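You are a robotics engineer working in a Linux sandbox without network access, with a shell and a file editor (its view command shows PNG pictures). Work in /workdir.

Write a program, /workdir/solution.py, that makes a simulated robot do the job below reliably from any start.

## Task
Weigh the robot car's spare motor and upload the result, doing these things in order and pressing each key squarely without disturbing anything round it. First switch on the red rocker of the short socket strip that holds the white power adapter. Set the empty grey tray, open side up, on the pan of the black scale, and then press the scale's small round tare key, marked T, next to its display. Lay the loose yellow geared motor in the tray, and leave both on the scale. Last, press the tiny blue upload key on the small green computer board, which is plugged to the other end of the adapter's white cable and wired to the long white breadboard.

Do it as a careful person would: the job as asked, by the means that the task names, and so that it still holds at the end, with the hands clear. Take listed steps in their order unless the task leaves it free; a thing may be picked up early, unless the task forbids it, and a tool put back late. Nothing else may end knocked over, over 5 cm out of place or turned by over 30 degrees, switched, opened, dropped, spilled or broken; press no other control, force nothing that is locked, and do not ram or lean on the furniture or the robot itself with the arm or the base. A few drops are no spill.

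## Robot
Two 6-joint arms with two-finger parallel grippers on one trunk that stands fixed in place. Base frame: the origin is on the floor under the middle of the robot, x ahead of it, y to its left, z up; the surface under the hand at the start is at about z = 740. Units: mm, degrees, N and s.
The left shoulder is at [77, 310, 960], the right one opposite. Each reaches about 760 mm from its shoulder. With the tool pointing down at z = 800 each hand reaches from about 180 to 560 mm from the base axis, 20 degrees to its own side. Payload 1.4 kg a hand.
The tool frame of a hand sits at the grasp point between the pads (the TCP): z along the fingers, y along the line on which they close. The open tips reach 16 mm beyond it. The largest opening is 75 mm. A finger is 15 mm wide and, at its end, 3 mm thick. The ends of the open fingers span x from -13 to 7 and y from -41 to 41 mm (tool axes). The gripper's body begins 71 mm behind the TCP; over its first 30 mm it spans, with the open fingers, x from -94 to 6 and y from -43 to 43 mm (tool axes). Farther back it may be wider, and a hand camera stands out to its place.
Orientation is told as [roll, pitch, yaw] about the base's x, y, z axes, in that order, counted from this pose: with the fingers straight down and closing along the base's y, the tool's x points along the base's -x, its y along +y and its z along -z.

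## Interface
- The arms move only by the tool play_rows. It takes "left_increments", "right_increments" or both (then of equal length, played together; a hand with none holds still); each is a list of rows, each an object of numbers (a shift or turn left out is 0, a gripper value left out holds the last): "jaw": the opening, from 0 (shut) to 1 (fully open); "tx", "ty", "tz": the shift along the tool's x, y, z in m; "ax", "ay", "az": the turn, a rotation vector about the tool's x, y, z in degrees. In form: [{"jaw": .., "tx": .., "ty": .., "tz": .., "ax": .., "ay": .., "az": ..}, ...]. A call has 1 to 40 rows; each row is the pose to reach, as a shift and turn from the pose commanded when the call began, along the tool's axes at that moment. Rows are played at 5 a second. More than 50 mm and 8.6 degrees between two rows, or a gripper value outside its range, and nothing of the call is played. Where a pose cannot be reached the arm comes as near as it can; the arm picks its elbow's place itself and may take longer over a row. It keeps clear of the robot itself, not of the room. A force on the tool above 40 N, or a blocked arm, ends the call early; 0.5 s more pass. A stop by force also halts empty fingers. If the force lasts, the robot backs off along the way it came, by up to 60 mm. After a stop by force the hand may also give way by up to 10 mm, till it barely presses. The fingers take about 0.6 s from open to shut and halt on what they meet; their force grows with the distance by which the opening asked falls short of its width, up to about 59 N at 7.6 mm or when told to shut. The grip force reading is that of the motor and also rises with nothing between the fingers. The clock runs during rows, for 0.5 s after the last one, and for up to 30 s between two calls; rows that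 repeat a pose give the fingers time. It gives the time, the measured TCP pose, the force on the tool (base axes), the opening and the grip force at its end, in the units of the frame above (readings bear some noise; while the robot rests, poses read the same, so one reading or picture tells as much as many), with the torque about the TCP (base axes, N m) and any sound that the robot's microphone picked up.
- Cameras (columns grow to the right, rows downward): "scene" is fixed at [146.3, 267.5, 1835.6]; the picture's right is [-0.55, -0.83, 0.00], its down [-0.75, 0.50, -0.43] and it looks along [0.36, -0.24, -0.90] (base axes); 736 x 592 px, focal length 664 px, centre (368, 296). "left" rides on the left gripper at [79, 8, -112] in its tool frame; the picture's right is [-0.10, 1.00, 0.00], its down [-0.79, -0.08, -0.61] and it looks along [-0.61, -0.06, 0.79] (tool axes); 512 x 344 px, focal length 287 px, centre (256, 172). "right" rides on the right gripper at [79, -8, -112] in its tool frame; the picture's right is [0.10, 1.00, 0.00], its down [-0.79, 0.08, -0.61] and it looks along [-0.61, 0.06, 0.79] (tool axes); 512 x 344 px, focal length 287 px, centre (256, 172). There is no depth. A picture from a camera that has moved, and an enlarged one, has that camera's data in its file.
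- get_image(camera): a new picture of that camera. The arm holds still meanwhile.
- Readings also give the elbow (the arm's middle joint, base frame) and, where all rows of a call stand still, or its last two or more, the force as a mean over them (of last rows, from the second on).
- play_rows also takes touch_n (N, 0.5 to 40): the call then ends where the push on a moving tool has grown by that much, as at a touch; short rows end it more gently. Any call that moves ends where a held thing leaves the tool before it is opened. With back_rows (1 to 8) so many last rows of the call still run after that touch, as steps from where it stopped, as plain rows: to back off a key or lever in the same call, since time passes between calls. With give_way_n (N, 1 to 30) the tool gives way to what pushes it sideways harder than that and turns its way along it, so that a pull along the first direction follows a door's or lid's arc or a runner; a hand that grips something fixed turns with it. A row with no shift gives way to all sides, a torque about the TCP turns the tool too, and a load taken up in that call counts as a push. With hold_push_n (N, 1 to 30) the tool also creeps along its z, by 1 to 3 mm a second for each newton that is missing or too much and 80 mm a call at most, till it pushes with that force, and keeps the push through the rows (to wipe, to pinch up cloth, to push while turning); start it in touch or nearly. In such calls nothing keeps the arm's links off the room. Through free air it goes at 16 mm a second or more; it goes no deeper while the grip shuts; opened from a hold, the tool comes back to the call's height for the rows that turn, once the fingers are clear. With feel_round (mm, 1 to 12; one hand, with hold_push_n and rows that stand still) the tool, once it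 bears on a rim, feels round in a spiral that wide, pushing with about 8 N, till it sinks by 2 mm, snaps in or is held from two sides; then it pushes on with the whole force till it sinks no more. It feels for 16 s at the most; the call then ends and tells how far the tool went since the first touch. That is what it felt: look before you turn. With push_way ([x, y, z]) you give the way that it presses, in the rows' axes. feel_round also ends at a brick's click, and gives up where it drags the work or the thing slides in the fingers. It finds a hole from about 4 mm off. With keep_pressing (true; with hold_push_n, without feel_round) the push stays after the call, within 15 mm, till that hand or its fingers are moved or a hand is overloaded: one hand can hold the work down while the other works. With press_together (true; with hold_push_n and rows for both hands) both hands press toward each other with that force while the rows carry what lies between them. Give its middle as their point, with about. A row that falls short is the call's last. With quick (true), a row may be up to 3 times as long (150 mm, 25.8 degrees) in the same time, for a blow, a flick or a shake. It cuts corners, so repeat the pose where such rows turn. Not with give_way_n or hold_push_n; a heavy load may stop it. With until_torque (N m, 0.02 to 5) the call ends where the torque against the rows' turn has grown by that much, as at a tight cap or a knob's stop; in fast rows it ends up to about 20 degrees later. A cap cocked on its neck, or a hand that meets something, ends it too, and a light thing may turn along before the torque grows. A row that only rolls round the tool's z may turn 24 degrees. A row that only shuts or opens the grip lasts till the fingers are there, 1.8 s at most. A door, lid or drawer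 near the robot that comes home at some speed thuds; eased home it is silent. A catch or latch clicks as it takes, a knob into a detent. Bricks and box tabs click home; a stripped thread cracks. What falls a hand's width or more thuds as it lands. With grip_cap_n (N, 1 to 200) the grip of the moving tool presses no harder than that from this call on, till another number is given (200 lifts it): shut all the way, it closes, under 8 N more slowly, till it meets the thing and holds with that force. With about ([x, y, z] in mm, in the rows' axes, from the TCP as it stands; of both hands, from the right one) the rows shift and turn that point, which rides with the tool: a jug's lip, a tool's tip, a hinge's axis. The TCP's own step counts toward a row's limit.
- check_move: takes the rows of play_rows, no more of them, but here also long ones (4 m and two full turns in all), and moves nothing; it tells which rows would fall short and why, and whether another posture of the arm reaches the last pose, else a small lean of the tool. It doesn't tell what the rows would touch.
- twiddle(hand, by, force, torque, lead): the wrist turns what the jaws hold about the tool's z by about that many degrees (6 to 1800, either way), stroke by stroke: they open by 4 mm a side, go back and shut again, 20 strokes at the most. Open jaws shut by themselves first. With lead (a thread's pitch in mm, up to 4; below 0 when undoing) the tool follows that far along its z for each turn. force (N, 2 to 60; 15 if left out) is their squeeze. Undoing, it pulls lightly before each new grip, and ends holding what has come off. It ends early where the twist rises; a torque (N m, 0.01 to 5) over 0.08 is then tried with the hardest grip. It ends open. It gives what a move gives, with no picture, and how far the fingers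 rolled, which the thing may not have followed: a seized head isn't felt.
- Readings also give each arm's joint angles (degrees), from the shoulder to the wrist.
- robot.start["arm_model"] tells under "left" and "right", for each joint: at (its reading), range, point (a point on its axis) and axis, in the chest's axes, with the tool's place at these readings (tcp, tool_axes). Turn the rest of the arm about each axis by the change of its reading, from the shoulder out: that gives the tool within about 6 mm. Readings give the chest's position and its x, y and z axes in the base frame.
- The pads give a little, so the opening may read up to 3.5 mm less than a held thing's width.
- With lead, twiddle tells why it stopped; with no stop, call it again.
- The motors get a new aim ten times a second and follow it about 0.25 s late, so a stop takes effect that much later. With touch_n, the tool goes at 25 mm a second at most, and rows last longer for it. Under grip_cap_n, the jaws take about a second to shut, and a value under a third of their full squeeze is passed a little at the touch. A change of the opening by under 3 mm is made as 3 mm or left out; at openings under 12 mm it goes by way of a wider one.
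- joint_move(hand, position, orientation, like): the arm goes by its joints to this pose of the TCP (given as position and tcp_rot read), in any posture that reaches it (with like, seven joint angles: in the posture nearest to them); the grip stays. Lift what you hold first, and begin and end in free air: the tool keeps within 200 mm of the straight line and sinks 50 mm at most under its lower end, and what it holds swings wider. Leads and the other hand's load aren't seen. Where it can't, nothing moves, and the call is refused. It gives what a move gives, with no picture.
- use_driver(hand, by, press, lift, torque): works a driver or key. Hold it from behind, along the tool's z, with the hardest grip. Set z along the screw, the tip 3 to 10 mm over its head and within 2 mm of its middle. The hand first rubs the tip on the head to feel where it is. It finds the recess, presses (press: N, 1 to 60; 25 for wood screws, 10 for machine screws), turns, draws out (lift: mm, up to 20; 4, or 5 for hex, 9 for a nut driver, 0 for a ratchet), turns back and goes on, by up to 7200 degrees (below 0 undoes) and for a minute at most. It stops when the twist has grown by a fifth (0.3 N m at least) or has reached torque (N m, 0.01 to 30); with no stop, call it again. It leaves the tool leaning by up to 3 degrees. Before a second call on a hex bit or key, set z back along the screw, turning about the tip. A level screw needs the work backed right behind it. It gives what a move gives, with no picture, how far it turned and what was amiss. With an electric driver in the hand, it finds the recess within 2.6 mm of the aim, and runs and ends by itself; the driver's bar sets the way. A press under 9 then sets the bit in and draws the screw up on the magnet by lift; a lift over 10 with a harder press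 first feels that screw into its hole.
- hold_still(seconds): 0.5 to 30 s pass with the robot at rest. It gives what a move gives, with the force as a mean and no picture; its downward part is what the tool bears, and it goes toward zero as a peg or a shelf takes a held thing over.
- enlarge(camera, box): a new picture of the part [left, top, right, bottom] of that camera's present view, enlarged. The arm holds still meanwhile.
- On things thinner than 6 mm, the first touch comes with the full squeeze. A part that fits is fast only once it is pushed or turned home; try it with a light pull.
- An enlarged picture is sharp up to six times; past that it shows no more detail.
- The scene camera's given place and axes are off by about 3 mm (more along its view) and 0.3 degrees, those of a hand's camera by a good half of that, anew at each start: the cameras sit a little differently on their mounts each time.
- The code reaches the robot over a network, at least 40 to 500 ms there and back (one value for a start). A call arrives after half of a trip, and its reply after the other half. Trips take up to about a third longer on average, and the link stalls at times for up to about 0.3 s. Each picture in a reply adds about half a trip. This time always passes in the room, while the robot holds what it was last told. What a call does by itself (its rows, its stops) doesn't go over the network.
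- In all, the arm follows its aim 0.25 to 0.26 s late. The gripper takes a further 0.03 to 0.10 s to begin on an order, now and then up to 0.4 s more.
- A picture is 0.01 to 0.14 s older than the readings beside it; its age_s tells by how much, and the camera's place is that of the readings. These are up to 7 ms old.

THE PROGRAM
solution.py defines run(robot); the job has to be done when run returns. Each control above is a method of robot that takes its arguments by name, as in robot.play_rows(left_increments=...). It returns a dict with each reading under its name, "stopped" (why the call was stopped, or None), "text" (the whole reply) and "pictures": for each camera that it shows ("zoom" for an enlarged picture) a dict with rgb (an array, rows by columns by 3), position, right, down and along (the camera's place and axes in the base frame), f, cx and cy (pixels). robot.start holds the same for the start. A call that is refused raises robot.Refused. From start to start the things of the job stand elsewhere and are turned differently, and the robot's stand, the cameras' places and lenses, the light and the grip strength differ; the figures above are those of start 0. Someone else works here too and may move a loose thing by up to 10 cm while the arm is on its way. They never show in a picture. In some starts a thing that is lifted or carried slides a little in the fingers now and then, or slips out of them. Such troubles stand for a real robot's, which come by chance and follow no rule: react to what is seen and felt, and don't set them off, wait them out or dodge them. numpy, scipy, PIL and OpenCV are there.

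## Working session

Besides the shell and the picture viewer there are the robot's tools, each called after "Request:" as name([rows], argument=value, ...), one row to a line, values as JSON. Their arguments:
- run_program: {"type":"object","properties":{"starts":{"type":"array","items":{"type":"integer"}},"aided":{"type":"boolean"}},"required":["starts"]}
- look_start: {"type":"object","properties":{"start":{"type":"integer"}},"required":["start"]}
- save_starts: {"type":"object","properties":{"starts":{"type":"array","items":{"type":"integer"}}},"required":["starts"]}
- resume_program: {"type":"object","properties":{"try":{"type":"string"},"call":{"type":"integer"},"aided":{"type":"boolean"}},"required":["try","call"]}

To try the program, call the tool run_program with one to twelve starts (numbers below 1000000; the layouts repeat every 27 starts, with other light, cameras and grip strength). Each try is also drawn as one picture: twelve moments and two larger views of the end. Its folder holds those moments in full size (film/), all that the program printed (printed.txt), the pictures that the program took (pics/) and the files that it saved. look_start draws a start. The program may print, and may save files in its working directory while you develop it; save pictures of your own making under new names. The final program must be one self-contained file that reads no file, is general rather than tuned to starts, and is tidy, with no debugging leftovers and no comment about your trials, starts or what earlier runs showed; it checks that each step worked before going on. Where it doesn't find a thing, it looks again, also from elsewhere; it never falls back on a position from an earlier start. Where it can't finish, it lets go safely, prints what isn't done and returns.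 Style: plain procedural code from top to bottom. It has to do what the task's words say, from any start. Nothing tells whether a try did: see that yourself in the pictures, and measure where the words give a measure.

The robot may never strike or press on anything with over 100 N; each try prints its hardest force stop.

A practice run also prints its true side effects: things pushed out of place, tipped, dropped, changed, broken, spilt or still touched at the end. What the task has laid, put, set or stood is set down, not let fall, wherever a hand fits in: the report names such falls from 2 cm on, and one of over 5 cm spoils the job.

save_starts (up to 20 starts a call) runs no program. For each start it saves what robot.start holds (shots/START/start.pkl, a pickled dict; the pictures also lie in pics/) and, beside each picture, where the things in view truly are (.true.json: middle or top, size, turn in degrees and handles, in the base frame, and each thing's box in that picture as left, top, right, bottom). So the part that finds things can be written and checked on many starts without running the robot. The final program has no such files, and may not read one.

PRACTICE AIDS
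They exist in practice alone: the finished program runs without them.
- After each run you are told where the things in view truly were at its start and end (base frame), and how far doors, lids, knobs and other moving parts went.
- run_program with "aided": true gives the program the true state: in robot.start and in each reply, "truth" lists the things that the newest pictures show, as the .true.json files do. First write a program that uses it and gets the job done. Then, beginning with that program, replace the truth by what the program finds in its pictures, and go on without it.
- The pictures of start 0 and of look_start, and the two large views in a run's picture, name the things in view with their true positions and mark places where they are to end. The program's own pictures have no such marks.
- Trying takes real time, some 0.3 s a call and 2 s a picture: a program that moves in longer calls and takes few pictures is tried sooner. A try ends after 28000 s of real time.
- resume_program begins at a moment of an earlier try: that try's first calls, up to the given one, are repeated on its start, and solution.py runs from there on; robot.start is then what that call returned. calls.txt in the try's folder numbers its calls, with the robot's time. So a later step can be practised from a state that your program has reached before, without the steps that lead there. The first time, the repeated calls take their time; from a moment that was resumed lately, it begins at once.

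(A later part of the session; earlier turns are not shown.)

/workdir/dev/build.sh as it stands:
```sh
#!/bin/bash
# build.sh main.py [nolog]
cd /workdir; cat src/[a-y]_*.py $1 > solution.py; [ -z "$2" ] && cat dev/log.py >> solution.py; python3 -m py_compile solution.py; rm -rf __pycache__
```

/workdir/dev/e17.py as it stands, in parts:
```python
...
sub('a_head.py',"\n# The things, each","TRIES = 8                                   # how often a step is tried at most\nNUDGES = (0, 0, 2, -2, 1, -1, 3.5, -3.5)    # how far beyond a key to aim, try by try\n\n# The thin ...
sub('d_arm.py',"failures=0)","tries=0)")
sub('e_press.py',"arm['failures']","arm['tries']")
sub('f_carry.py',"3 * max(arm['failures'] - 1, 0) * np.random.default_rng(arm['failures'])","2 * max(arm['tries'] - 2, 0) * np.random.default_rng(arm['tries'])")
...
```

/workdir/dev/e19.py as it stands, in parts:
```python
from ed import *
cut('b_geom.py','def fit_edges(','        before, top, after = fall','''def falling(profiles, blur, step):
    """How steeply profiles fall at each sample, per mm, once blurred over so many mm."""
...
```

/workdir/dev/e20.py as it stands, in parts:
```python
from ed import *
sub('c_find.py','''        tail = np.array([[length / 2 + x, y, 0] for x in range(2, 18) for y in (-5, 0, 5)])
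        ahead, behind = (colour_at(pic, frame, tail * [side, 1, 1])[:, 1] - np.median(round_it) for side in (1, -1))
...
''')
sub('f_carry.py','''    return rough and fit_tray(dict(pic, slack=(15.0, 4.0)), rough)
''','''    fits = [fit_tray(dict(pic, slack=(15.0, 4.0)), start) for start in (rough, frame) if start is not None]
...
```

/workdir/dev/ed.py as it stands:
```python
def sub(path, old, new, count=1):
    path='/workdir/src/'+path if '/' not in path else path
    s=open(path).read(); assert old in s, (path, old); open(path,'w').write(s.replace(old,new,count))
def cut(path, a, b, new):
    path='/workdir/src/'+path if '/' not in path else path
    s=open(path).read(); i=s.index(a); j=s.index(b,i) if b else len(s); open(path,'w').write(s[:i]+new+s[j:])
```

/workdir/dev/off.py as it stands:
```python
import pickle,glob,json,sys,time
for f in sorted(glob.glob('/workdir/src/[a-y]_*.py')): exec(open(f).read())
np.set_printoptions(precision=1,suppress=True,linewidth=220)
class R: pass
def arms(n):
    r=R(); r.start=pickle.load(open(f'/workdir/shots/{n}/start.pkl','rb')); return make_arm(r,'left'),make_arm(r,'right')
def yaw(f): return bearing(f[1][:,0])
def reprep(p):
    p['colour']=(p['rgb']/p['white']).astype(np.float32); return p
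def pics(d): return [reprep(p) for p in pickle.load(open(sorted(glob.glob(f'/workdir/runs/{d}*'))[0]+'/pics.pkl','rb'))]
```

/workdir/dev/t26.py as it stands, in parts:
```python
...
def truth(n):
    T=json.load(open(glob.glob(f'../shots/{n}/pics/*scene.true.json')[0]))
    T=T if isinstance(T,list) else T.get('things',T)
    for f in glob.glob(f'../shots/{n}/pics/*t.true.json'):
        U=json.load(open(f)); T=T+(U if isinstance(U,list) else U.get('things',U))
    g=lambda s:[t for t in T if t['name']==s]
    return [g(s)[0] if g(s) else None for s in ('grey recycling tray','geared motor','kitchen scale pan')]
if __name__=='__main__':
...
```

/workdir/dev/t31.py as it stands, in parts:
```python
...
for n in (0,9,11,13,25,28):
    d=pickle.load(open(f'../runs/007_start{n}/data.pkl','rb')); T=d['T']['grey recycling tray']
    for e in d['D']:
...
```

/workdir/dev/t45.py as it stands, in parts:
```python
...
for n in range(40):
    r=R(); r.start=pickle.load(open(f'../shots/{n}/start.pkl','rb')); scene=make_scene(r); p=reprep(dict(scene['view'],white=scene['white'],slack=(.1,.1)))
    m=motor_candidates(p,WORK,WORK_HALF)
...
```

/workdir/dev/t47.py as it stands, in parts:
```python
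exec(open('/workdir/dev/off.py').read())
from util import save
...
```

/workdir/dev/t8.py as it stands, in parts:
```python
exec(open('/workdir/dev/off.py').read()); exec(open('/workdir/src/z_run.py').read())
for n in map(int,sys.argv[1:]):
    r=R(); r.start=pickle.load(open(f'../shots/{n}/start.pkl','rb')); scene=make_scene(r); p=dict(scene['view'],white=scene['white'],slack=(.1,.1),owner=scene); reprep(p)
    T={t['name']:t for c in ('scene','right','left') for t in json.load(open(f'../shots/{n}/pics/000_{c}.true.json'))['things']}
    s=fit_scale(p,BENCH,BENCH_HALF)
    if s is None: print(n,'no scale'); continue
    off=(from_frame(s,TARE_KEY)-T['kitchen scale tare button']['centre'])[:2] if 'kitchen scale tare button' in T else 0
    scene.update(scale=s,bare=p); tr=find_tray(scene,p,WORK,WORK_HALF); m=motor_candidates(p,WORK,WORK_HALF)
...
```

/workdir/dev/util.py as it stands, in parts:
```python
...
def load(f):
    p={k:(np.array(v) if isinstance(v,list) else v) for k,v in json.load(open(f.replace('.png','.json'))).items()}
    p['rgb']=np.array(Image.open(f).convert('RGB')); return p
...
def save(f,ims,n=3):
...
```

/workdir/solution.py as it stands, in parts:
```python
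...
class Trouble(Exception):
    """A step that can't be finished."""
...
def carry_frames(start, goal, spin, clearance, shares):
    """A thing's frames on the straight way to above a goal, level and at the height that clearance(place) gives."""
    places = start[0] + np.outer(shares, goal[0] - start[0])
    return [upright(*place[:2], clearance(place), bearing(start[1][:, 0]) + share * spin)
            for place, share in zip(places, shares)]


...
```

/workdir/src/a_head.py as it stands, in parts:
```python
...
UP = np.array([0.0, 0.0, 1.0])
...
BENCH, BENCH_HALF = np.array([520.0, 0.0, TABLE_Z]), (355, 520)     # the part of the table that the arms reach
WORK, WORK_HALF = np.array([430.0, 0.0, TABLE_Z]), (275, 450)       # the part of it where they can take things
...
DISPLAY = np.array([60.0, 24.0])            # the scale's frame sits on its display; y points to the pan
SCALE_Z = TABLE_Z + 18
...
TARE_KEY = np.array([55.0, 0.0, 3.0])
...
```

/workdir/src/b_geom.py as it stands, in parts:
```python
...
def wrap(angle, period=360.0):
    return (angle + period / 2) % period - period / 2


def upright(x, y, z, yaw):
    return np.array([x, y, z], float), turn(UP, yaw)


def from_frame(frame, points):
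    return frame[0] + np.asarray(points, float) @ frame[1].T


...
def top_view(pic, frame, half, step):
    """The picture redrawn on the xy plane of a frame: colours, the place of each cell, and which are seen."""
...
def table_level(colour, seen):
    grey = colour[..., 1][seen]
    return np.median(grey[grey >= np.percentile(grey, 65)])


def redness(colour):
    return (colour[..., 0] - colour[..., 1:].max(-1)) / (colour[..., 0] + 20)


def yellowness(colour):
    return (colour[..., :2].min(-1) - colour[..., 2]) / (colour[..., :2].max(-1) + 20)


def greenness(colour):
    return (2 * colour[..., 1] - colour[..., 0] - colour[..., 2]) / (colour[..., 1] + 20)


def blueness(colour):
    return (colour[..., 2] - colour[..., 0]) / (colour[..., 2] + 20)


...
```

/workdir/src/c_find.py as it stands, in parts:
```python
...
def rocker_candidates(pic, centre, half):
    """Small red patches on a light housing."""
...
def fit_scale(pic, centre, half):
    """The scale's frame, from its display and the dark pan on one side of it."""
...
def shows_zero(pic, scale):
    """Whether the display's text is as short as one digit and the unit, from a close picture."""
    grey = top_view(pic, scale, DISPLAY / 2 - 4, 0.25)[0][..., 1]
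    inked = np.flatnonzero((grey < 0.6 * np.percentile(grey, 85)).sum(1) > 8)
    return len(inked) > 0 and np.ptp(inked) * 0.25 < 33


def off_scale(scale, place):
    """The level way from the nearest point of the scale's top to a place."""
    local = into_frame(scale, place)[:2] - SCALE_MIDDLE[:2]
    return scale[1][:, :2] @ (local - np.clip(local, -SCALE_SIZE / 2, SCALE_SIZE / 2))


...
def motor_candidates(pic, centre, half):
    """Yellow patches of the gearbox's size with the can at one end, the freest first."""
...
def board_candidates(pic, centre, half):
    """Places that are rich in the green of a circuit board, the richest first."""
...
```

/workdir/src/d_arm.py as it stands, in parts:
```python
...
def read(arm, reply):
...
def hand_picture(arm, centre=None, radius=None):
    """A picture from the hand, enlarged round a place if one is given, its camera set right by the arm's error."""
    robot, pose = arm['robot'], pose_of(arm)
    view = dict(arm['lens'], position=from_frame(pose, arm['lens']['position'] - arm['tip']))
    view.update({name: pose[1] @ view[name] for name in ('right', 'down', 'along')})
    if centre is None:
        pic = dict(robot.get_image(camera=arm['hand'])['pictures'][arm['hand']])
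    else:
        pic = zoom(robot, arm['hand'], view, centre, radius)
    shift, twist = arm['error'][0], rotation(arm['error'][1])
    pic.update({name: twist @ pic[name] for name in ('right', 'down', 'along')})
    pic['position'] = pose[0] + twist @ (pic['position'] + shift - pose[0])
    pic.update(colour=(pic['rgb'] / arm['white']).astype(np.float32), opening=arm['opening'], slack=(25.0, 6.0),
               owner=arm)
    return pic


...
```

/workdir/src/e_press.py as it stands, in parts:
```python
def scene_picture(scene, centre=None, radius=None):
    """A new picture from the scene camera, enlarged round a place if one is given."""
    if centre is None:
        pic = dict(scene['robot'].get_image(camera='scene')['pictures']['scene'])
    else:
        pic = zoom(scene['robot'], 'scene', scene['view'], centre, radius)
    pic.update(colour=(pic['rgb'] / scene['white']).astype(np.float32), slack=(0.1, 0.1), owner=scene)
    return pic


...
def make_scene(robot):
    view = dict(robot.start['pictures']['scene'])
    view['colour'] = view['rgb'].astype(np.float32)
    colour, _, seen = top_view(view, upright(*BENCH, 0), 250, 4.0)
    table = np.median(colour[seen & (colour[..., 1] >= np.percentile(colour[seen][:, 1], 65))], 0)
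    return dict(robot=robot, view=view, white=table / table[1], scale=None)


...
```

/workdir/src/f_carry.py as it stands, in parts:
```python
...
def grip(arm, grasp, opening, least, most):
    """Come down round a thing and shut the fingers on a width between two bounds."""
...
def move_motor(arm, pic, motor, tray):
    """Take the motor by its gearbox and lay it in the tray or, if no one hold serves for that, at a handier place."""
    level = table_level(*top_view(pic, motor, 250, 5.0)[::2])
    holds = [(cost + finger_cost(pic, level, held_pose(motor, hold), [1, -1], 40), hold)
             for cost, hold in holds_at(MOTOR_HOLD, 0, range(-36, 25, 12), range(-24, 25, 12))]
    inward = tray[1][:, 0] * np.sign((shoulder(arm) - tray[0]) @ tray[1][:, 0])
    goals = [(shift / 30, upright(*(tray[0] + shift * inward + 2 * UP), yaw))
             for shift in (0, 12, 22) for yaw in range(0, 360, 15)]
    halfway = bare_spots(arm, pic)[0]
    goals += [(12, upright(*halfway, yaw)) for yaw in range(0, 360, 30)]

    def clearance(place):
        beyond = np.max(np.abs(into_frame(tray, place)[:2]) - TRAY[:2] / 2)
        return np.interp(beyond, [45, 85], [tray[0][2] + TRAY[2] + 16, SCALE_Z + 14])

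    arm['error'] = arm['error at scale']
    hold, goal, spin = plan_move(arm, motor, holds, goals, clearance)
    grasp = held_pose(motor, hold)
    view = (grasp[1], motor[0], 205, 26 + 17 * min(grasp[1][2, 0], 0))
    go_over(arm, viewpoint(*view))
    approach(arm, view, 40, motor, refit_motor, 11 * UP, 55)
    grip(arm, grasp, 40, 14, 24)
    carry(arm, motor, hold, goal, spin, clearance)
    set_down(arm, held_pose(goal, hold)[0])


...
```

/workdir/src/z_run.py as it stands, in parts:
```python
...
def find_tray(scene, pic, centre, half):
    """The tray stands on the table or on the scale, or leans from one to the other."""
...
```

View /workdir/dev/a.png

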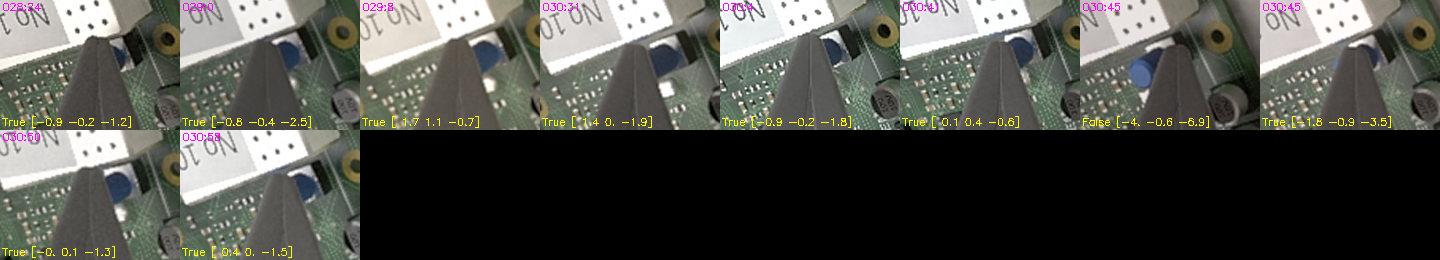

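Request:
save_starts(starts=[100,101,102,103,104,105,106,107,108,109,110,111,112,113,114,115,116,117,118,119])

```text
shots/100: start.pkl, pics/000_scene.true.json, pics/000_right.true.json, pics/000_left.true.json
shots/101: start.pkl, pics/000_scene.true.json, pics/000_right.true.json, pics/000_left.true.json
shots/102: start.pkl, pics/000_scene.true.json, pics/000_right.true.json, pics/000_left.true.json
shots/103: start.pkl, pics/000_scene.true.json, pics/000_right.true.json, pics/000_left.true.json
shots/104: start.pkl, pics/000_scene.true.json, pics/000_right.true.json, pics/000_left.true.json
shots/105: start.pkl, pics/000_scene.true.json, pics/000_right.true.json, pics/000_left.true.json
shots/106: start.pkl, pics/000_scene.true.json, pics/000_right.true.json, pics/000_left.true.json
shots/107: start.pkl, pics/000_scene.true.json, pics/000_right.true.json, pics/000_left.true.json
shots/108: start.pkl, pics/000_scene.true.json, pics/000_right.true.json, pics/000_left.true.json
shots/109: start.pkl, pics/000_scene.true.json, pics/000_right.true.json, pics/000_left.true.json
shots/110: start.pkl, pics/000_scene.true.json, pics/000_right.true.json, pics/000_left.true.json
shots/111: start.pkl, pics/000_scene.true.json, pics/000_right.true.json, pics/000_left.true.json
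shots/112: start.pkl, pics/000_scene.true.json, pics/000_right.true.json, pics/000_left.true.json
shots/113: start.pkl, pics/000_scene.true.json, pics/000_right.true.json, pics/000_left.true.json
shots/114: start.pkl, pics/000_scene.true.json, pics/000_right.true.json, pics/000_left.true.json
shots/115: start.pkl, pics/000_scene.true.json, pics/000_right.true.json, pics/000_left.true.json
shots/116: start.pkl, pics/000_scene.true.json, pics/000_right.true.json, pics/000_left.true.json
shots/117: start.pkl, pics/000_scene.true.json, pics/000_right.true.json, pics/000_left.true.json
shots/118: start.pkl, pics/000_scene.true.json, pics/000_right.true.json, pics/000_left.true.json
shots/119: start.pkl, pics/000_scene.true.json, pics/000_right.true.json, pics/000_left.true.json
```

Request:
save_starts(starts=[120,121,122,123,124,125,126,127,128,129,130,131,132,133,134,135,136,137,138,139])

```text
shots/120: start.pkl, pics/000_scene.true.json, pics/000_right.true.json, pics/000_left.true.json
shots/121: start.pkl, pics/000_scene.true.json, pics/000_right.true.json, pics/000_left.true.json
shots/122: start.pkl, pics/000_scene.true.json, pics/000_right.true.json, pics/000_left.true.json
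shots/123: start.pkl, pics/000_scene.true.json, pics/000_right.true.json, pics/000_left.true.json
shots/124: start.pkl, pics/000_scene.true.json, pics/000_right.true.json, pics/000_left.true.json
shots/125: start.pkl, pics/000_scene.true.json, pics/000_right.true.json, pics/000_left.true.json
shots/126: start.pkl, pics/000_scene.true.json, pics/000_right.true.json, pics/000_left.true.json
shots/127: start.pkl, pics/000_scene.true.json, pics/000_right.true.json, pics/000_left.true.json
shots/128: start.pkl, pics/000_scene.true.json, pics/000_right.true.json, pics/000_left.true.json
shots/129: start.pkl, pics/000_scene.true.json, pics/000_right.true.json, pics/000_left.true.json
shots/130: start.pkl, pics/000_scene.true.json, pics/000_right.true.json, pics/000_left.true.json
shots/131: start.pkl, pics/000_scene.true.json, pics/000_right.true.json, pics/000_left.true.json
shots/132: start.pkl, pics/000_scene.true.json, pics/000_right.true.json, pics/000_left.true.json
shots/133: start.pkl, pics/000_scene.true.json, pics/000_right.true.json, pics/000_left.true.json
shots/134: start.pkl, pics/000_scene.true.json, pics/000_right.true.json, pics/000_left.true.json
shots/135: start.pkl, pics/000_scene.true.json, pics/000_right.true.json, pics/000_left.true.json
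shots/136: start.pkl, pics/000_scene.true.json, pics/000_right.true.json, pics/000_left.true.json
shots/137: start.pkl, pics/000_scene.true.json, pics/000_right.true.json, pics/000_left.true.json
shots/138: start.pkl, pics/000_scene.true.json, pics/000_right.true.json, pics/000_left.true.json
shots/139: start.pkl, pics/000_scene.true.json, pics/000_right.true.json, pics/000_left.true.json
```

Request:
save_starts(starts=[140,141,142,143,144,145,146,147,148,149,150,151,152,153,154,155,156,157,158,159])

```text
shots/140: start.pkl, pics/000_scene.true.json, pics/000_right.true.json, pics/000_left.true.json
shots/141: start.pkl, pics/000_scene.true.json, pics/000_right.true.json, pics/000_left.true.json
shots/142: start.pkl, pics/000_scene.true.json, pics/000_right.true.json, pics/000_left.true.json
shots/143: start.pkl, pics/000_scene.true.json, pics/000_right.true.json, pics/000_left.true.json
shots/144: start.pkl, pics/000_scene.true.json, pics/000_right.true.json, pics/000_left.true.json
shots/145: start.pkl, pics/000_scene.true.json, pics/000_right.true.json, pics/000_left.true.json
shots/146: start.pkl, pics/000_scene.true.json, pics/000_right.true.json, pics/000_left.true.json
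shots/147: start.pkl, pics/000_scene.true.json, pics/000_right.true.json, pics/000_left.true.json
shots/148: start.pkl, pics/000_scene.true.json, pics/000_right.true.json, pics/000_left.true.json
shots/149: start.pkl, pics/000_scene.true.json, pics/000_right.true.json, pics/000_left.true.json
shots/150: start.pkl, pics/000_scene.true.json, pics/000_right.true.json, pics/000_left.true.json
shots/151: start.pkl, pics/000_scene.true.json, pics/000_right.true.json, pics/000_left.true.json
shots/152: start.pkl, pics/000_scene.true.json, pics/000_right.true.json, pics/000_left.true.json
shots/153: start.pkl, pics/000_scene.true.json, pics/000_right.true.json, pics/000_left.true.json
shots/154: start.pkl, pics/000_scene.true.json, pics/000_right.true.json, pics/000_left.true.json
shots/155: start.pkl, pics/000_scene.true.json, pics/000_right.true.json, pics/000_left.true.json
shots/156: start.pkl, pics/000_scene.true.json, pics/000_right.true.json, pics/000_left.true.json
shots/157: start.pkl, pics/000_scene.true.json, pics/000_right.true.json, pics/000_left.true.json
shots/158: start.pkl, pics/000_scene.true.json, pics/000_right.true.json, pics/000_left.true.json
shots/159: start.pkl, pics/000_scene.true.json, pics/000_right.true.json, pics/000_left.true.json
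```

```bash
cd /workdir/dev && cat > t48.py <<'EOF'
exec(open('/workdir/dev/off.py').read()); exec(open('/workdir/src/z_run.py').read())
from util import save
ims=[]; rows=[]
for n in map(int,sys.argv[1:]):
    r=R(); r.start=pickle.load(open(f'../shots/{n}/start.pkl','rb')); scene=make_scene(r); p=dict(scene['view'],white=scene['white'],slack=(.1,.1),owner=scene); reprep(p)
    T={t['name']:t for c in ('scene','right','left') for t in json.load(open(f'../shots/{n}/pics/000_{c}.true.json'))['things']}
    s=fit_scale(p,BENCH,BENCH_HALF)
    if s is None: print(n,'no scale'); ims.append(cv2.resize(p['rgb'],(368,296))); continue
    off=(from_frame(s,TARE_KEY)-T['kitchen scale tare button']['centre'])[:2] if 'kitchen scale tare button' in T else np.zeros(2)
    scene.update(scale=s,bare=p); tr=find_tray(scene,p,WORK,WORK_HALF); m=motor_candidates(p,WORK,WORK_HALF); rk=rocker_candidates(p,BENCH,BENCH_HALF)
    def e(f,k,a,per): return (np.linalg.norm((f[0]-T[k]['centre'])[:2]-off),abs(wrap(yaw(f)-T[k]['yaw']-a,per))) if f is not None and k in T else (99,99)
    b=[c for c in board_candidates(p,BENCH,BENCH_HALF) if off_scale(s,c).any()]
    bi=[i for i,c in enumerate(b) if np.linalg.norm((c-from_frame(s,[161,-137,0]))[:2])<55]
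    ri=[i for i,c in enumerate(rk) if np.linalg.norm((c[0]-from_frame(s,[79,391,0]))[:2])<25]
    te,me=e(tr,'grey recycling tray',0,180),e(m[0] if m else None,'geared motor',90,360)
    g=top_view(p,s,DISPLAY/2-4,1.0)[0][...,1]; rows.append((np.percentile(g,3)/np.percentile(g,85),n))
    if te[0]>7 or te[1]>4 or me[0]>6 or me[1]>9 or len(m)!=1 or bi[:1]!=[0] or ri!=[0] or len(rk)>1 or abs(yaw(s))>2 or np.linalg.norm(off)>14:
        print(n,n%27,'scale %.1f %.1f'%(np.linalg.norm(off),yaw(s)),'tray',np.round(te),'motor',len(m),np.round(me),'board',bi[:1],'rocker',ri,len(rk))
print(sorted((round(float(a),2),n) for a,n in rows)[-8:])
if ims: save('a.png',ims,4)
EOF
python3 t48.py $(seq 0 39) $(seq 100 159)
```

```text
8 8 scale 0.4 0.1 tray [1. 1.] motor 1 [1. 3.] board [0] rocker [0] 2
16 16 scale 6.3 0.3 tray [2. 1.] motor 0 [99 99] board [0] rocker [0] 1
17 17 scale 4.0 0.0 tray [2. 1.] motor 1 [ 0. 11.] board [0] rocker [0] 2
24 24 scale 5.3 0.1 tray [2. 0.] motor 1 [4. 1.] board [0] rocker [0] 2
26 26 scale 5.4 -0.1 tray [2. 2.] motor 0 [99 99] board [0] rocker [0] 1
35 8 scale 5.3 -0.0 tray [3. 1.] motor 1 [1. 8.] board [1] rocker [0] 1
102 21 scale 10.4 0.1 tray [2. 1.] motor 1 [1. 1.] board [0] rocker [0] 2
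103 22 scale 5.5 0.1 tray [1. 1.] motor 1 [4. 2.] board [1] rocker [0] 1
115 7 scale 0.2 0.2 tray [2. 1.] motor 1 [2. 2.] board [0] rocker [0] 2
116 8 scale 7.5 -0.4 tray [99 99] motor 1 [1. 2.] board [0] rocker [0] 1
117 9 scale 2.4 0.1 tray [1. 2.] motor 1 [1. 0.] board [0] rocker [0] 3
132 24 scale 7.9 -0.2 tray [7. 0.] motor 1 [1. 1.] board [0] rocker [0] 1
136 1 scale 4.5 -0.0 tray [3. 1.] motor 0 [99 99] board [0] rocker [0] 1
140 5 scale 2.5 -0.3 tray [3. 0.] motor 1 [1. 2.] board [0] rocker [0] 2
151 16 scale 7.3 -0.0 tray [5. 1.] motor 1 [1. 4.] board [1] rocker [0] 1
152 17 scale 3.8 -0.1 tray [2. 1.] motor 1 [2. 2.] board [0] rocker [0] 2
153 18 scale 1.4 0.0 tray [0. 1.] motor 1 [1. 3.] board [0] rocker [0] 2
[(0.53, 7), (0.53, 35), (0.55, 22), (0.56, 13), (0.58, 2), (0.59, 124), (0.64, 0), (0.65, 25)]
```

```bash
cd /workdir/dev && cat > t49.py <<'EOF'
exec(open('/workdir/dev/off.py').read())
from util import save
ims=[]
for n in (116,136,25):
    p=pickle.load(open(f'../shots/{n}/start.pkl','rb'))['pictures']['scene']; ims.append(p['rgb'][:420,150:660])
save('a.png',ims,3)
for r in sorted(glob.glob('../runs/02[5-9]*')+glob.glob('../runs/03*')):
    out=[]
    for p in pics(r.split('/')[-1]):
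        if p['cam']=='scene' and p['centre'] is not None and abs(p['centre'][2]-SCALE_Z)<0.7:
            s=fit_scale(p,p['centre'],(60,60))
            if s is None: out.append('none'); continue
            g=top_view(p,s,DISPLAY/2-4,.25)[0][...,1]; out.append('%.2f%s'%(np.percentile(g,3)/np.percentile(g,85),'z' if shows_zero(p,s) else 'w'))
    print(r[8:].replace('_start',':'),*out,end=' | ')
EOF
python3 t49.py
```

```text
025:14 0.28z 0.27w | 025:28 0.37z 0.37w | 026:10 0.25z 0.24w | 026:12 0.17z 0.17w | 026:15 0.32z 0.31w | 026:20 0.20z 0.19w | 026:5 0.25z 0.24w | 026:7 0.43z 0.42w | 027:17 0.18z 0.17w | 027:18 0.16z 0.15w | 027:19 0.24z 0.24w | 027:21 0.19z 0.18w | 027:22 0.48z 0.47w | 027:23 0.20z 0.19w | 028:24 | 029:0 0.53z 0.52w | 029:4 0.14z | 029:8 0.21z 0.21w | 030:31 0.20z 0.20w | 030:4 0.14z 0.14w | 030:41 0.13z 0.12w | 030:45 0.17z 0.17w 0.17w | 030:50 0.19z 0.19w | 030:58 0.22z 0.21w | 
```

View /workdir/dev/a.png

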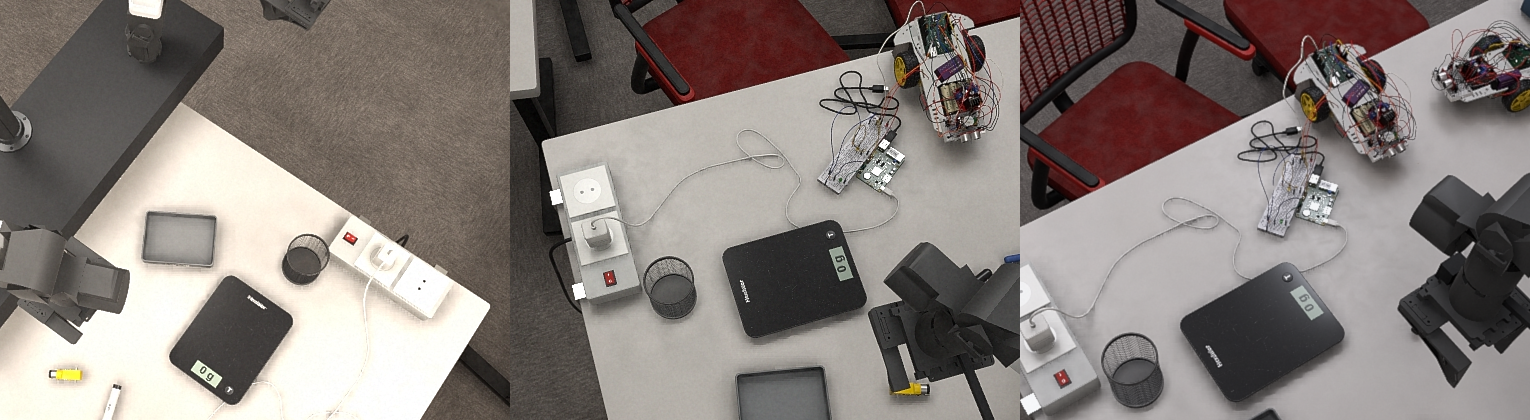

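```bash
cd /workdir/dev && cat > t50.py <<'EOF'
exec(open('/workdir/dev/off.py').read()); exec(open('/workdir/src/z_run.py').read())
rows=[]
for n in list(range(40))+list(range(100,160)):
    r=R(); r.start=pickle.load(open(f'../shots/{n}/start.pkl','rb')); scene=make_scene(r); p=dict(scene['view'],white=scene['white'],slack=(.1,.1),owner=scene); reprep(p)
    T={t['name']:t for c in ('scene','right','left') for t in json.load(open(f'../shots/{n}/pics/000_{c}.true.json'))['things']}
    t=T['grey recycling tray']; fr=upright(*t['centre'][:2],742,t['yaw'])
    colour, places, seen = top_view(p, upright(*WORK + 12 * UP, 0), WORK_HALF, 2.5); lv=table_level(colour,seen)
    c=top_view(p,fr,(45,25),2.5)[0]; d=top_view(p,fit_scale(p,BENCH,BENCH_HALF),(26,8),1.)[0].reshape(-1,3); d=np.median(d[d[:,1]>np.median(d[:,1])],0)
    rows.append((n,lv,np.median(c[...,1])/lv,np.median(blueness(c)),greenness(d),yellowness(d),d[1]/lv,*scene['white'][[0,2]]))
rows=np.array(rows); np.set_printoptions(precision=3)
print(np.percentile(rows[:,1:],[0,3,50,97,100],axis=0)); print(rows[np.argsort(-rows[:,1])[:8]])
for c in ('left','right'):
    lv=[(int(np.percentile(pickle.load(open(f'../shots/{n}/start.pkl','rb'))['pictures'][c]['rgb'][...,1],90)),n) for n in list(range(40))+list(range(100,160))]
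    print(c,sorted(lv)[:5],sorted(lv)[-8:])
EOF
python3 t50.py
```

```text
[[141.6     0.559  -0.027   0.085  -0.052   0.856   0.982   0.839]
 [154.673   0.566   0.037   0.102  -0.042   0.885   0.989   0.885]
 [181.543   0.613   0.052   0.14   -0.037   0.923   1.042   0.938]
 [216.747   0.656   0.06    0.15   -0.027   1.039   1.113   0.982]
 [253.962   0.666   0.066   0.157   0.037   1.062   1.135   1.011]]
[[116.    253.962   0.661  -0.027   0.117   0.037   0.948   1.001   0.967]
 [121.    233.522   0.603   0.042   0.141  -0.03    0.927   1.05    0.958]
 [134.    220.834   0.606   0.057   0.139  -0.036   0.928   1.025   0.968]
 [139.    216.621   0.636   0.043   0.134  -0.034   0.914   1.059   0.888]
 [ 28.    216.527   0.636   0.051   0.118  -0.036   0.995   1.022   0.951]
 [159.    213.281   0.611   0.052   0.137  -0.038   0.911   1.029   0.915]
 [ 37.    209.687   0.605   0.044   0.131  -0.039   0.918   1.083   0.892]
 [ 20.    209.467   0.611   0.063   0.143  -0.04    0.914   1.029   0.969]]
left [(145, 13), (147, 157), (152, 18), (152, 32), (157, 38)] [(213, 116), (223, 29), (225, 121), (226, 132), (227, 139), (230, 159), (233, 28), (238, 35)]
right [(153, 32), (154, 22), (154, 124), (156, 146), (157, 39)] [(225, 28), (225, 139), (227, 20), (227, 26), (227, 111), (232, 4), (232, 151), (242, 121)]
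```

```bash
cd /workdir/dev && cat > e21.py <<'EOF'
from ed import *
sub('b_geom.py','''def redness(colour):''','''def balanced(rgb, white):
    """Colours in which the table is grey, even where it is overexposed."""
    return np.minimum(rgb / white, 255 / white.max()).astype(np.float32)


def redness(colour):''')
sub('d_arm.py','''pic.update(colour=(pic['rgb'] / arm['white']).astype(np.float32), opening=arm['opening'], slack=(25.0, 6.0),
               owner=arm)''','''pic.update(colour=balanced(pic['rgb'], arm['white']), opening=arm['opening'], slack=(25.0, 6.0), owner=arm)''')
sub('d_arm.py',"colour=(pic['rgb'] / scene['white']).astype(np.float32)","colour=balanced(pic['rgb'], scene['white'])")
sub('d_arm.py','''    table = np.median(colour[seen & (colour[..., 1] >= np.percentile(colour[seen][:, 1], 65))], 0)
''','''    table = np.median(colour[seen & (colour[..., 1] > 0.72 * table_level(colour, seen)) & (colour.max(-1) < 245)], 0)
''')
sub('c_find.py','''    inked = np.flatnonzero((grey < 0.6 * np.percentile(grey, 85)).sum(1) > 8)
''','''    inked = np.flatnonzero((grey < np.percentile(grey, [3, 85]).mean()).sum(1) > 8)
''')
sub('f_carry.py','grip(arm, grasp, 40, 14, 24)','grip(arm, grasp, 40, 14, 27)')
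sub('/workdir/dev/off.py',"(p['rgb']/p['white']).astype(np.float32)","balanced(p['rgb'],p['white'])")
EOF
python3 e21.py; python3 t50.py | head -8;  python3 t48.py $(seq 0 39) $(seq 100 159); python3 t49.py
```

```text
[[141.6     0.559  -0.027   0.085  -0.052   0.856   0.982   0.839]
 [154.673   0.566   0.037   0.102  -0.042   0.885   0.989   0.885]
 [181.543   0.613   0.052   0.14   -0.037   0.923   1.042   0.938]
 [216.747   0.656   0.06    0.15   -0.027   1.039   1.113   0.982]
 [253.962   0.666   0.066   0.157   0.037   1.062   1.135   1.011]]
[[116.    253.962   0.661  -0.027   0.117   0.037   0.948   1.001   0.967]
 [121.    233.522   0.603   0.042   0.141  -0.03    0.927   1.05    0.958]
 [134.    220.834   0.606   0.057   0.139  -0.036   0.928   1.025   0.968]
8 8 scale 0.4 0.1 tray [1. 1.] motor 1 [1. 3.] board [0] rocker [0] 2
16 16 scale 6.3 0.3 tray [2. 1.] motor 0 [99 99] board [0] rocker [0] 1
17 17 scale 4.0 0.0 tray [2. 1.] motor 1 [ 0. 11.] board [0] rocker [0] 2
24 24 scale 5.3 0.1 tray [2. 0.] motor 1 [4. 1.] board [0] rocker [0] 2
26 26 scale 5.4 -0.1 tray [2. 2.] motor 0 [99 99] board [0] rocker [0] 1
35 8 scale 5.3 -0.0 tray [3. 1.] motor 1 [1. 8.] board [1] rocker [0] 1
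102 21 scale 10.4 0.1 tray [2. 1.] motor 1 [1. 1.] board [0] rocker [0] 2
103 22 scale 5.5 0.1 tray [1. 1.] motor 1 [4. 2.] board [1] rocker [0] 1
115 7 scale 0.2 0.2 tray [2. 1.] motor 1 [2. 2.] board [0] rocker [0] 2
116 8 scale 7.5 -0.4 tray [99 99] motor 1 [1. 2.] board [0] rocker [0] 1
117 9 scale 2.4 0.1 tray [1. 2.] motor 1 [1. 0.] board [0] rocker [0] 3
132 24 scale 7.9 -0.2 tray [7. 0.] motor 1 [1. 1.] board [0] rocker [0] 1
136 1 scale 4.5 -0.0 tray [3. 1.] motor 0 [99 99] board [0] rocker [0] 1
140 5 scale 2.5 -0.3 tray [3. 0.] motor 1 [1. 2.] board [0] rocker [0] 2
151 16 scale 7.3 -0.0 tray [5. 1.] motor 1 [1. 4.] board [1] rocker [0] 1
152 17 scale 3.8 -0.1 tray [2. 1.] motor 1 [2. 2.] board [0] rocker [0] 2
153 18 scale 1.4 0.0 tray [0. 1.] motor 1 [1. 3.] board [0] rocker [0] 2
[(0.53, 7), (0.53, 35), (0.55, 22), (0.56, 13), (0.58, 2), (0.59, 124), (0.64, 0), (0.65, 25)]
025:14 0.28z 0.27w | 025:28 0.37z 0.37w | 026:10 0.25z 0.24w | 026:12 0.17z 0.17w | 026:15 0.32z 0.31w | 026:20 0.20z 0.19w | 026:5 0.25z 0.24w | 026:7 0.43z 0.42w | 027:17 0.18z 0.17w | 027:18 0.16z 0.15w | 027:19 0.24z 0.24w | 027:21 0.19z 0.18w | 027:22 0.48z 0.47w | 027:23 0.20z 0.19w | 028:24 | 029:0 0.53z 0.52w | 029:4 0.14z | 029:8 0.21z 0.21w | 030:31 0.20z 0.20w | 030:4 0.14z 0.14w | 030:41 0.13z 0.12w | 030:45 0.17z 0.17w 0.17w | 030:50 0.19z 0.19w | 030:58 0.22z 0.21w | Traceback (most recent call last):
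  File "/workdir/dev/e21.py", line 10, in <module>
    sub('d_arm.py',"colour=(pic['rgb'] / scene['white']).astype(np.float32)","colour=balanced(pic['rgb'], scene['white'])")
    ~~~^^^^^^^^^^^^^^^^^^^^^^^^^^^^^^^^^^^^^^^^^^^^^^^^^^^^^^^^^^^^^^^^^^^^^^^^^^^^^^^^^^^^^^^^^^^^^^^^^^^^^^^^^^^^^^^^^^^^
  File "/workdir/dev/ed.py", line 3, in sub
    s=open(path).read(); assert old in s, (path, old); open(path,'w').write(s.replace(old,new,count))
                                ^^^^^^^^
AssertionError: ('/workdir/src/d_arm.py', "colour=(pic['rgb'] / scene['white']).astype(np.float32)")
```

```bash
cd /workdir/dev && grep -n "white" ../src/*.py; wc -l ../src/*.py
```

```text
../src/b_geom.py:103:def balanced(rgb, white):
../src/b_geom.py:105:    return np.minimum(rgb / white, 255 / white.max()).astype(np.float32)
../src/d_arm.py:86:    arm = dict(robot=robot, hand=hand, model=robot.start['arm_model'][hand], tip=TIP, white=np.ones(3),
../src/d_arm.py:277:    pic.update(colour=balanced(pic['rgb'], arm['white']), opening=arm['opening'], slack=(25.0, 6.0), owner=arm)
../src/d_arm.py:301:    """Over bare table, learn the hand camera's white and where it sees the fingers' end."""
../src/d_arm.py:318:                arm.update(tip=TIP + shift, white=table / table[1], calibrated=True)
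../src/e_press.py:7:    pic.update(colour=(pic['rgb'] / scene['white']).astype(np.float32), slack=(0.1, 0.1), owner=scene)
../src/e_press.py:21:    return dict(robot=robot, view=view, white=table / table[1], scale=None)
   61 ../src/a_head.py
  201 ../src/b_geom.py
  244 ../src/c_find.py
  322 ../src/d_arm.py
  110 ../src/e_press.py
  222 ../src/f_carry.py
  178 ../src/z_run.py
 1338 total
```

```bash
cd /workdir/dev && python3 - <<'EOF'
s=open('e21.py').read()
s="from ed import *\n"+s[s.index("sub('d_arm.py',\"colour"):].replace("'d_arm.py'","'e_press.py'")
exec(s)
EOF
python3 t50.py | head -8;  python3 t48.py $(seq 0 39) $(seq 100 159); python3 t49.py
```

```text
[[141.6     0.56    0.039   0.085  -0.055   0.856   0.986   0.839]
 [154.673   0.566   0.041   0.099  -0.045   0.885   0.99    0.885]
 [181.536   0.613   0.053   0.14   -0.038   0.923   1.045   0.936]
 [216.731   0.656   0.062   0.149  -0.029   1.039   1.117   0.982]
 [243.122   0.691   0.066   0.16   -0.027   1.062   1.135   1.01 ]]
[[116.    243.122   0.691   0.039   0.129  -0.027   0.985   1.049   0.941]
 [121.    233.412   0.603   0.054   0.142  -0.041   0.927   1.057   0.953]
 [134.    220.815   0.606   0.055   0.139  -0.035   0.928   1.024   0.969]
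8 8 scale 0.4 0.1 tray [1. 1.] motor 1 [1. 3.] board [0] rocker [0] 2
16 16 scale 6.3 0.3 tray [2. 1.] motor 0 [99 99] board [0] rocker [0] 1
17 17 scale 4.0 0.0 tray [2. 1.] motor 1 [ 0. 11.] board [0] rocker [0] 2
24 24 scale 5.3 0.1 tray [2. 0.] motor 1 [4. 1.] board [0] rocker [0] 2
26 26 scale 5.4 -0.1 tray [2. 2.] motor 0 [99 99] board [0] rocker [0] 1
102 21 scale 10.4 0.1 tray [2. 1.] motor 1 [1. 1.] board [0] rocker [0] 2
103 22 scale 5.5 0.1 tray [1. 1.] motor 1 [4. 2.] board [1] rocker [0] 1
115 7 scale 0.2 0.2 tray [2. 1.] motor 1 [2. 2.] board [0] rocker [0] 3
117 9 scale 2.4 0.1 tray [1. 2.] motor 1 [1. 0.] board [0] rocker [0] 2
132 24 scale 7.9 -0.2 tray [7. 0.] motor 1 [1. 1.] board [0] rocker [0] 1
136 1 scale 4.5 -0.0 tray [3. 1.] motor 0 [99 99] board [0] rocker [0] 1
140 5 scale 2.5 -0.3 tray [3. 0.] motor 1 [1. 2.] board [0] rocker [0] 2
153 18 scale 1.4 0.0 tray [0. 1.] motor 1 [1. 3.] board [0] rocker [0] 2
[(0.53, 7), (0.53, 35), (0.55, 22), (0.56, 13), (0.58, 2), (0.59, 124), (0.64, 0), (0.65, 25)]
025:14 0.28z 0.27w | 025:28 0.37z 0.37w | 026:10 0.25z 0.24w | 026:12 0.17z 0.17w | 026:15 0.32z 0.31w | 026:20 0.20z 0.19w | 026:5 0.25z 0.24w | 026:7 0.43z 0.42w | 027:17 0.18z 0.17w | 027:18 0.16z 0.15w | 027:19 0.24z 0.24w | 027:21 0.19z 0.18w | 027:22 0.48z 0.47w | 027:23 0.20z 0.19w | 028:24 | 029:0 0.53z 0.52w | 029:4 0.14z | 029:8 0.21z 0.21w | 030:31 0.20z 0.20w | 030:4 0.14z 0.14w | 030:41 0.13z 0.12w | 030:45 0.17z 0.17w 0.17w | 030:50 0.19z 0.19w | 030:58 0.22z 0.21w | 
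```

```bash
cd /workdir && cat dev/hack_drop.py dev/hack_search.py && cat > dev/hack_abort.py <<'EOF'

# dev: abort each thing's first carry while still holding; force the relay on the motor's second try
_carry=carry; COUNT={}
def carry(arm,start,hold,goal,spin,clearance):
    kind='motor' if arm['opening']>10 else 'tray'; COUNT[kind]=COUNT.get(kind,0)+1
    if COUNT[kind]==1:
        share=0.25 if kind=='tray' else 0.1
        mid=carry_frames(start,goal,spin,clearance,[share])[0]
        _carry(arm,start,hold,mid,share*spin,clearance); raise Trouble('dev abort')
    _carry(arm,start,hold,goal,spin,clearance)
_pm2=plan_move
def plan_move(arm,start,holds,goals,clearance):
    if COUNT.get('motor')==1: goals=[g for g in goals if g[0]==12]
    return _pm2(arm,start,holds,goals,clearance)
EOF
dev/build.sh src/z_run.py && cat dev/hack_abort.py >> solution.py
```

```text
# ---- dev: let go of things in mid-carry
DROPS={'tray':[DT],'motor':[DM]}
_carry=carry
def carry(arm,start,hold,goal,spin,clearance):
    kind='tray' if arm['opening']<8 else 'motor'
    if not DROPS[kind]: return _carry(arm,start,hold,goal,spin,clearance)
    left=DROPS[kind].pop(0); d=np.linalg.norm((goal[0]-start[0])[:2]); share=max(0.1,1-left/d)
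    g=upright(*(start[0]+share*(goal[0]-start[0])),0)
    _carry(arm,start,hold,g,spin*share,clearance)
    set_jaw(arm,arm['opening']+14); arm['holding']=False
    raise Trouble('dev drop')

# ---- dev: the scene camera fails once for each thing
BLIND={'scale':1,'red rocker':1,'tray':1,'motor':1,'computer board':1}
_s2=search
def search(arms,pic,name,find,*a):
    def f(scene,p,*b):
        if p['owner'] is scene and BLIND[name]>0:
            BLIND[name]-=1; log('  BLIND',name); return None
        return find(scene,p,*b)
    return _s2(arms,pic,name,f,*a)
```

Request:
run_program(starts=[25,116], aided=true)

```text
start 25: the program ran to its end; ended at 458 s after 362 calls; force stops 0; side effects: none; picture: runs/034_start25/film.png
truly, at the start (base frame, mm): short socket rail switch middle [669.0, 185.0, 784.0], turned to -12.0 degrees (shut -12.0, open 12.0); grey recycling tray middle [399.0, -4.0, 751.0], turned -2.0 degrees; kitchen scale pan top [590.0, -102.0, 758.0], turned 0.0 degrees; kitchen scale tare button middle [645.0, -206.0, 759.0], slid to -0.0 (shut 0.0, open 2.0); geared motor middle [309.0, -240.0, 751.0], turned -34.0 degrees; grey recycling tray floor top [399.0, -4.0, 742.0], turned -2.0 degrees; marker pen middle [480.0, -390.0, 749.0], turned -70.0 degrees; kitchen scale middle [590.0, -120.0, 749.0], turned 0.0 degrees; pliers middle [477.0, -570.0, 748.0], turned -98.0 degrees
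truly, at the end (base frame, mm): short socket rail switch middle [671.0, 185.0, 784.0], turned to 12.0 degrees (shut -12.0, open 12.0); grey recycling tray middle [595.0, -97.0, 769.0], turned 0.0 degrees; kitchen scale pan top [590.0, -102.0, 758.0], turned 0.0 degrees; kitchen scale tare button middle [645.0, -206.0, 759.0], slid to -0.0 (shut 0.0, open 2.0); geared motor middle [585.0, -98.0, 773.0], turned -45.0 degrees; grey recycling tray floor top [595.0, -97.0, 760.0], turned 0.0 degrees; marker pen middle [480.0, -390.0, 749.0], turned -70.0 degrees; pliers middle [477.0, -570.0, 748.0], turned -98.0 degrees
truly, parts that move: short socket rail switch turns from -12 (shut) to 12 (open) degrees: -12 at the start, -12 to 12 on the way, 12 at the end; kitchen scale tare button slides from 0 (shut) to 2 (open) mm: -0 at the start, -0 to 2 on the way, -0 at the end; upload button slides from 0 (shut) to 1 (open) mm: -0 at the start, -0 to 1 on the way, -0 at the end
Trouble: the right hand camera does not find a thing where it was seen
Trouble: dev abort
Trouble: dev abort
Trouble: row 1 steps farther than a row can; nothing moved
The motor is weighed and the result uploaded.

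start 116: the program ran to its end; ended at 408 s after 315 calls; force stops 0; side effects: none; picture: runs/034_start116/film.png
truly, at the start (base frame, mm): short socket rail switch middle [619.0, 235.0, 784.0], turned to -12.0 degrees (shut -12.0, open 12.0); grey recycling tray middle [331.0, 38.0, 751.0], turned 31.0 degrees; kitchen scale pan top [540.0, -52.0, 758.0], turned 0.0 degrees; kitchen scale tare button middle [595.0, -156.0, 759.0], slid to -0.0 (shut 0.0, open 2.0); geared motor middle [311.0, -321.0, 751.0], turned -57.0 degrees; grey recycling tray floor top [331.0, 38.0, 742.0], turned 31.0 degrees; marker pen middle [430.0, -340.0, 749.0], turned -70.0 degrees; kitchen scale middle [540.0, -70.0, 749.0], turned 0.0 degrees; pliers middle [427.0, -520.0, 748.0], turned -98.0 degrees
truly, at the end (base frame, mm): short socket rail switch middle [621.0, 235.0, 784.0], turned to 12.0 degrees (shut -12.0, open 12.0); grey recycling tray middle [547.0, -49.0, 769.0], turned -1.0 degrees; kitchen scale pan top [540.0, -52.0, 758.0], turned 0.0 degrees; kitchen scale tare button middle [595.0, -156.0, 759.0], slid to -0.0 (shut 0.0, open 2.0); geared motor middle [521.0, -56.0, 773.0], turned 45.0 degrees; grey recycling tray floor top [547.0, -49.0, 760.0], turned -1.0 degrees; pliers middle [427.0, -520.0, 748.0], turned -98.0 degrees; marker pen middle [430.0, -340.0, 749.0], turned -70.0 degrees; insulating tape middle [490.0, -690.0, 749.0], turned -90.0 degrees; empty tape core middle [435.0, -755.0, 749.0], turned -90.0 degrees
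truly, parts that move: short socket rail switch turns from -12 (shut) to 12 (open) degrees: -12 at the start, -12 to 12 on the way, 12 at the end; kitchen scale tare button slides from 0 (shut) to 2 (open) mm: -0 at the start, -0 to 2 on the way, -0 at the end; upload button slides from 0 (shut) to 1 (open) mm: -0 at the start, -0 to 1 on the way, -0 at the end
Trouble: dev abort
Trouble: dev abort
The motor is weighed and the result uploaded.
```

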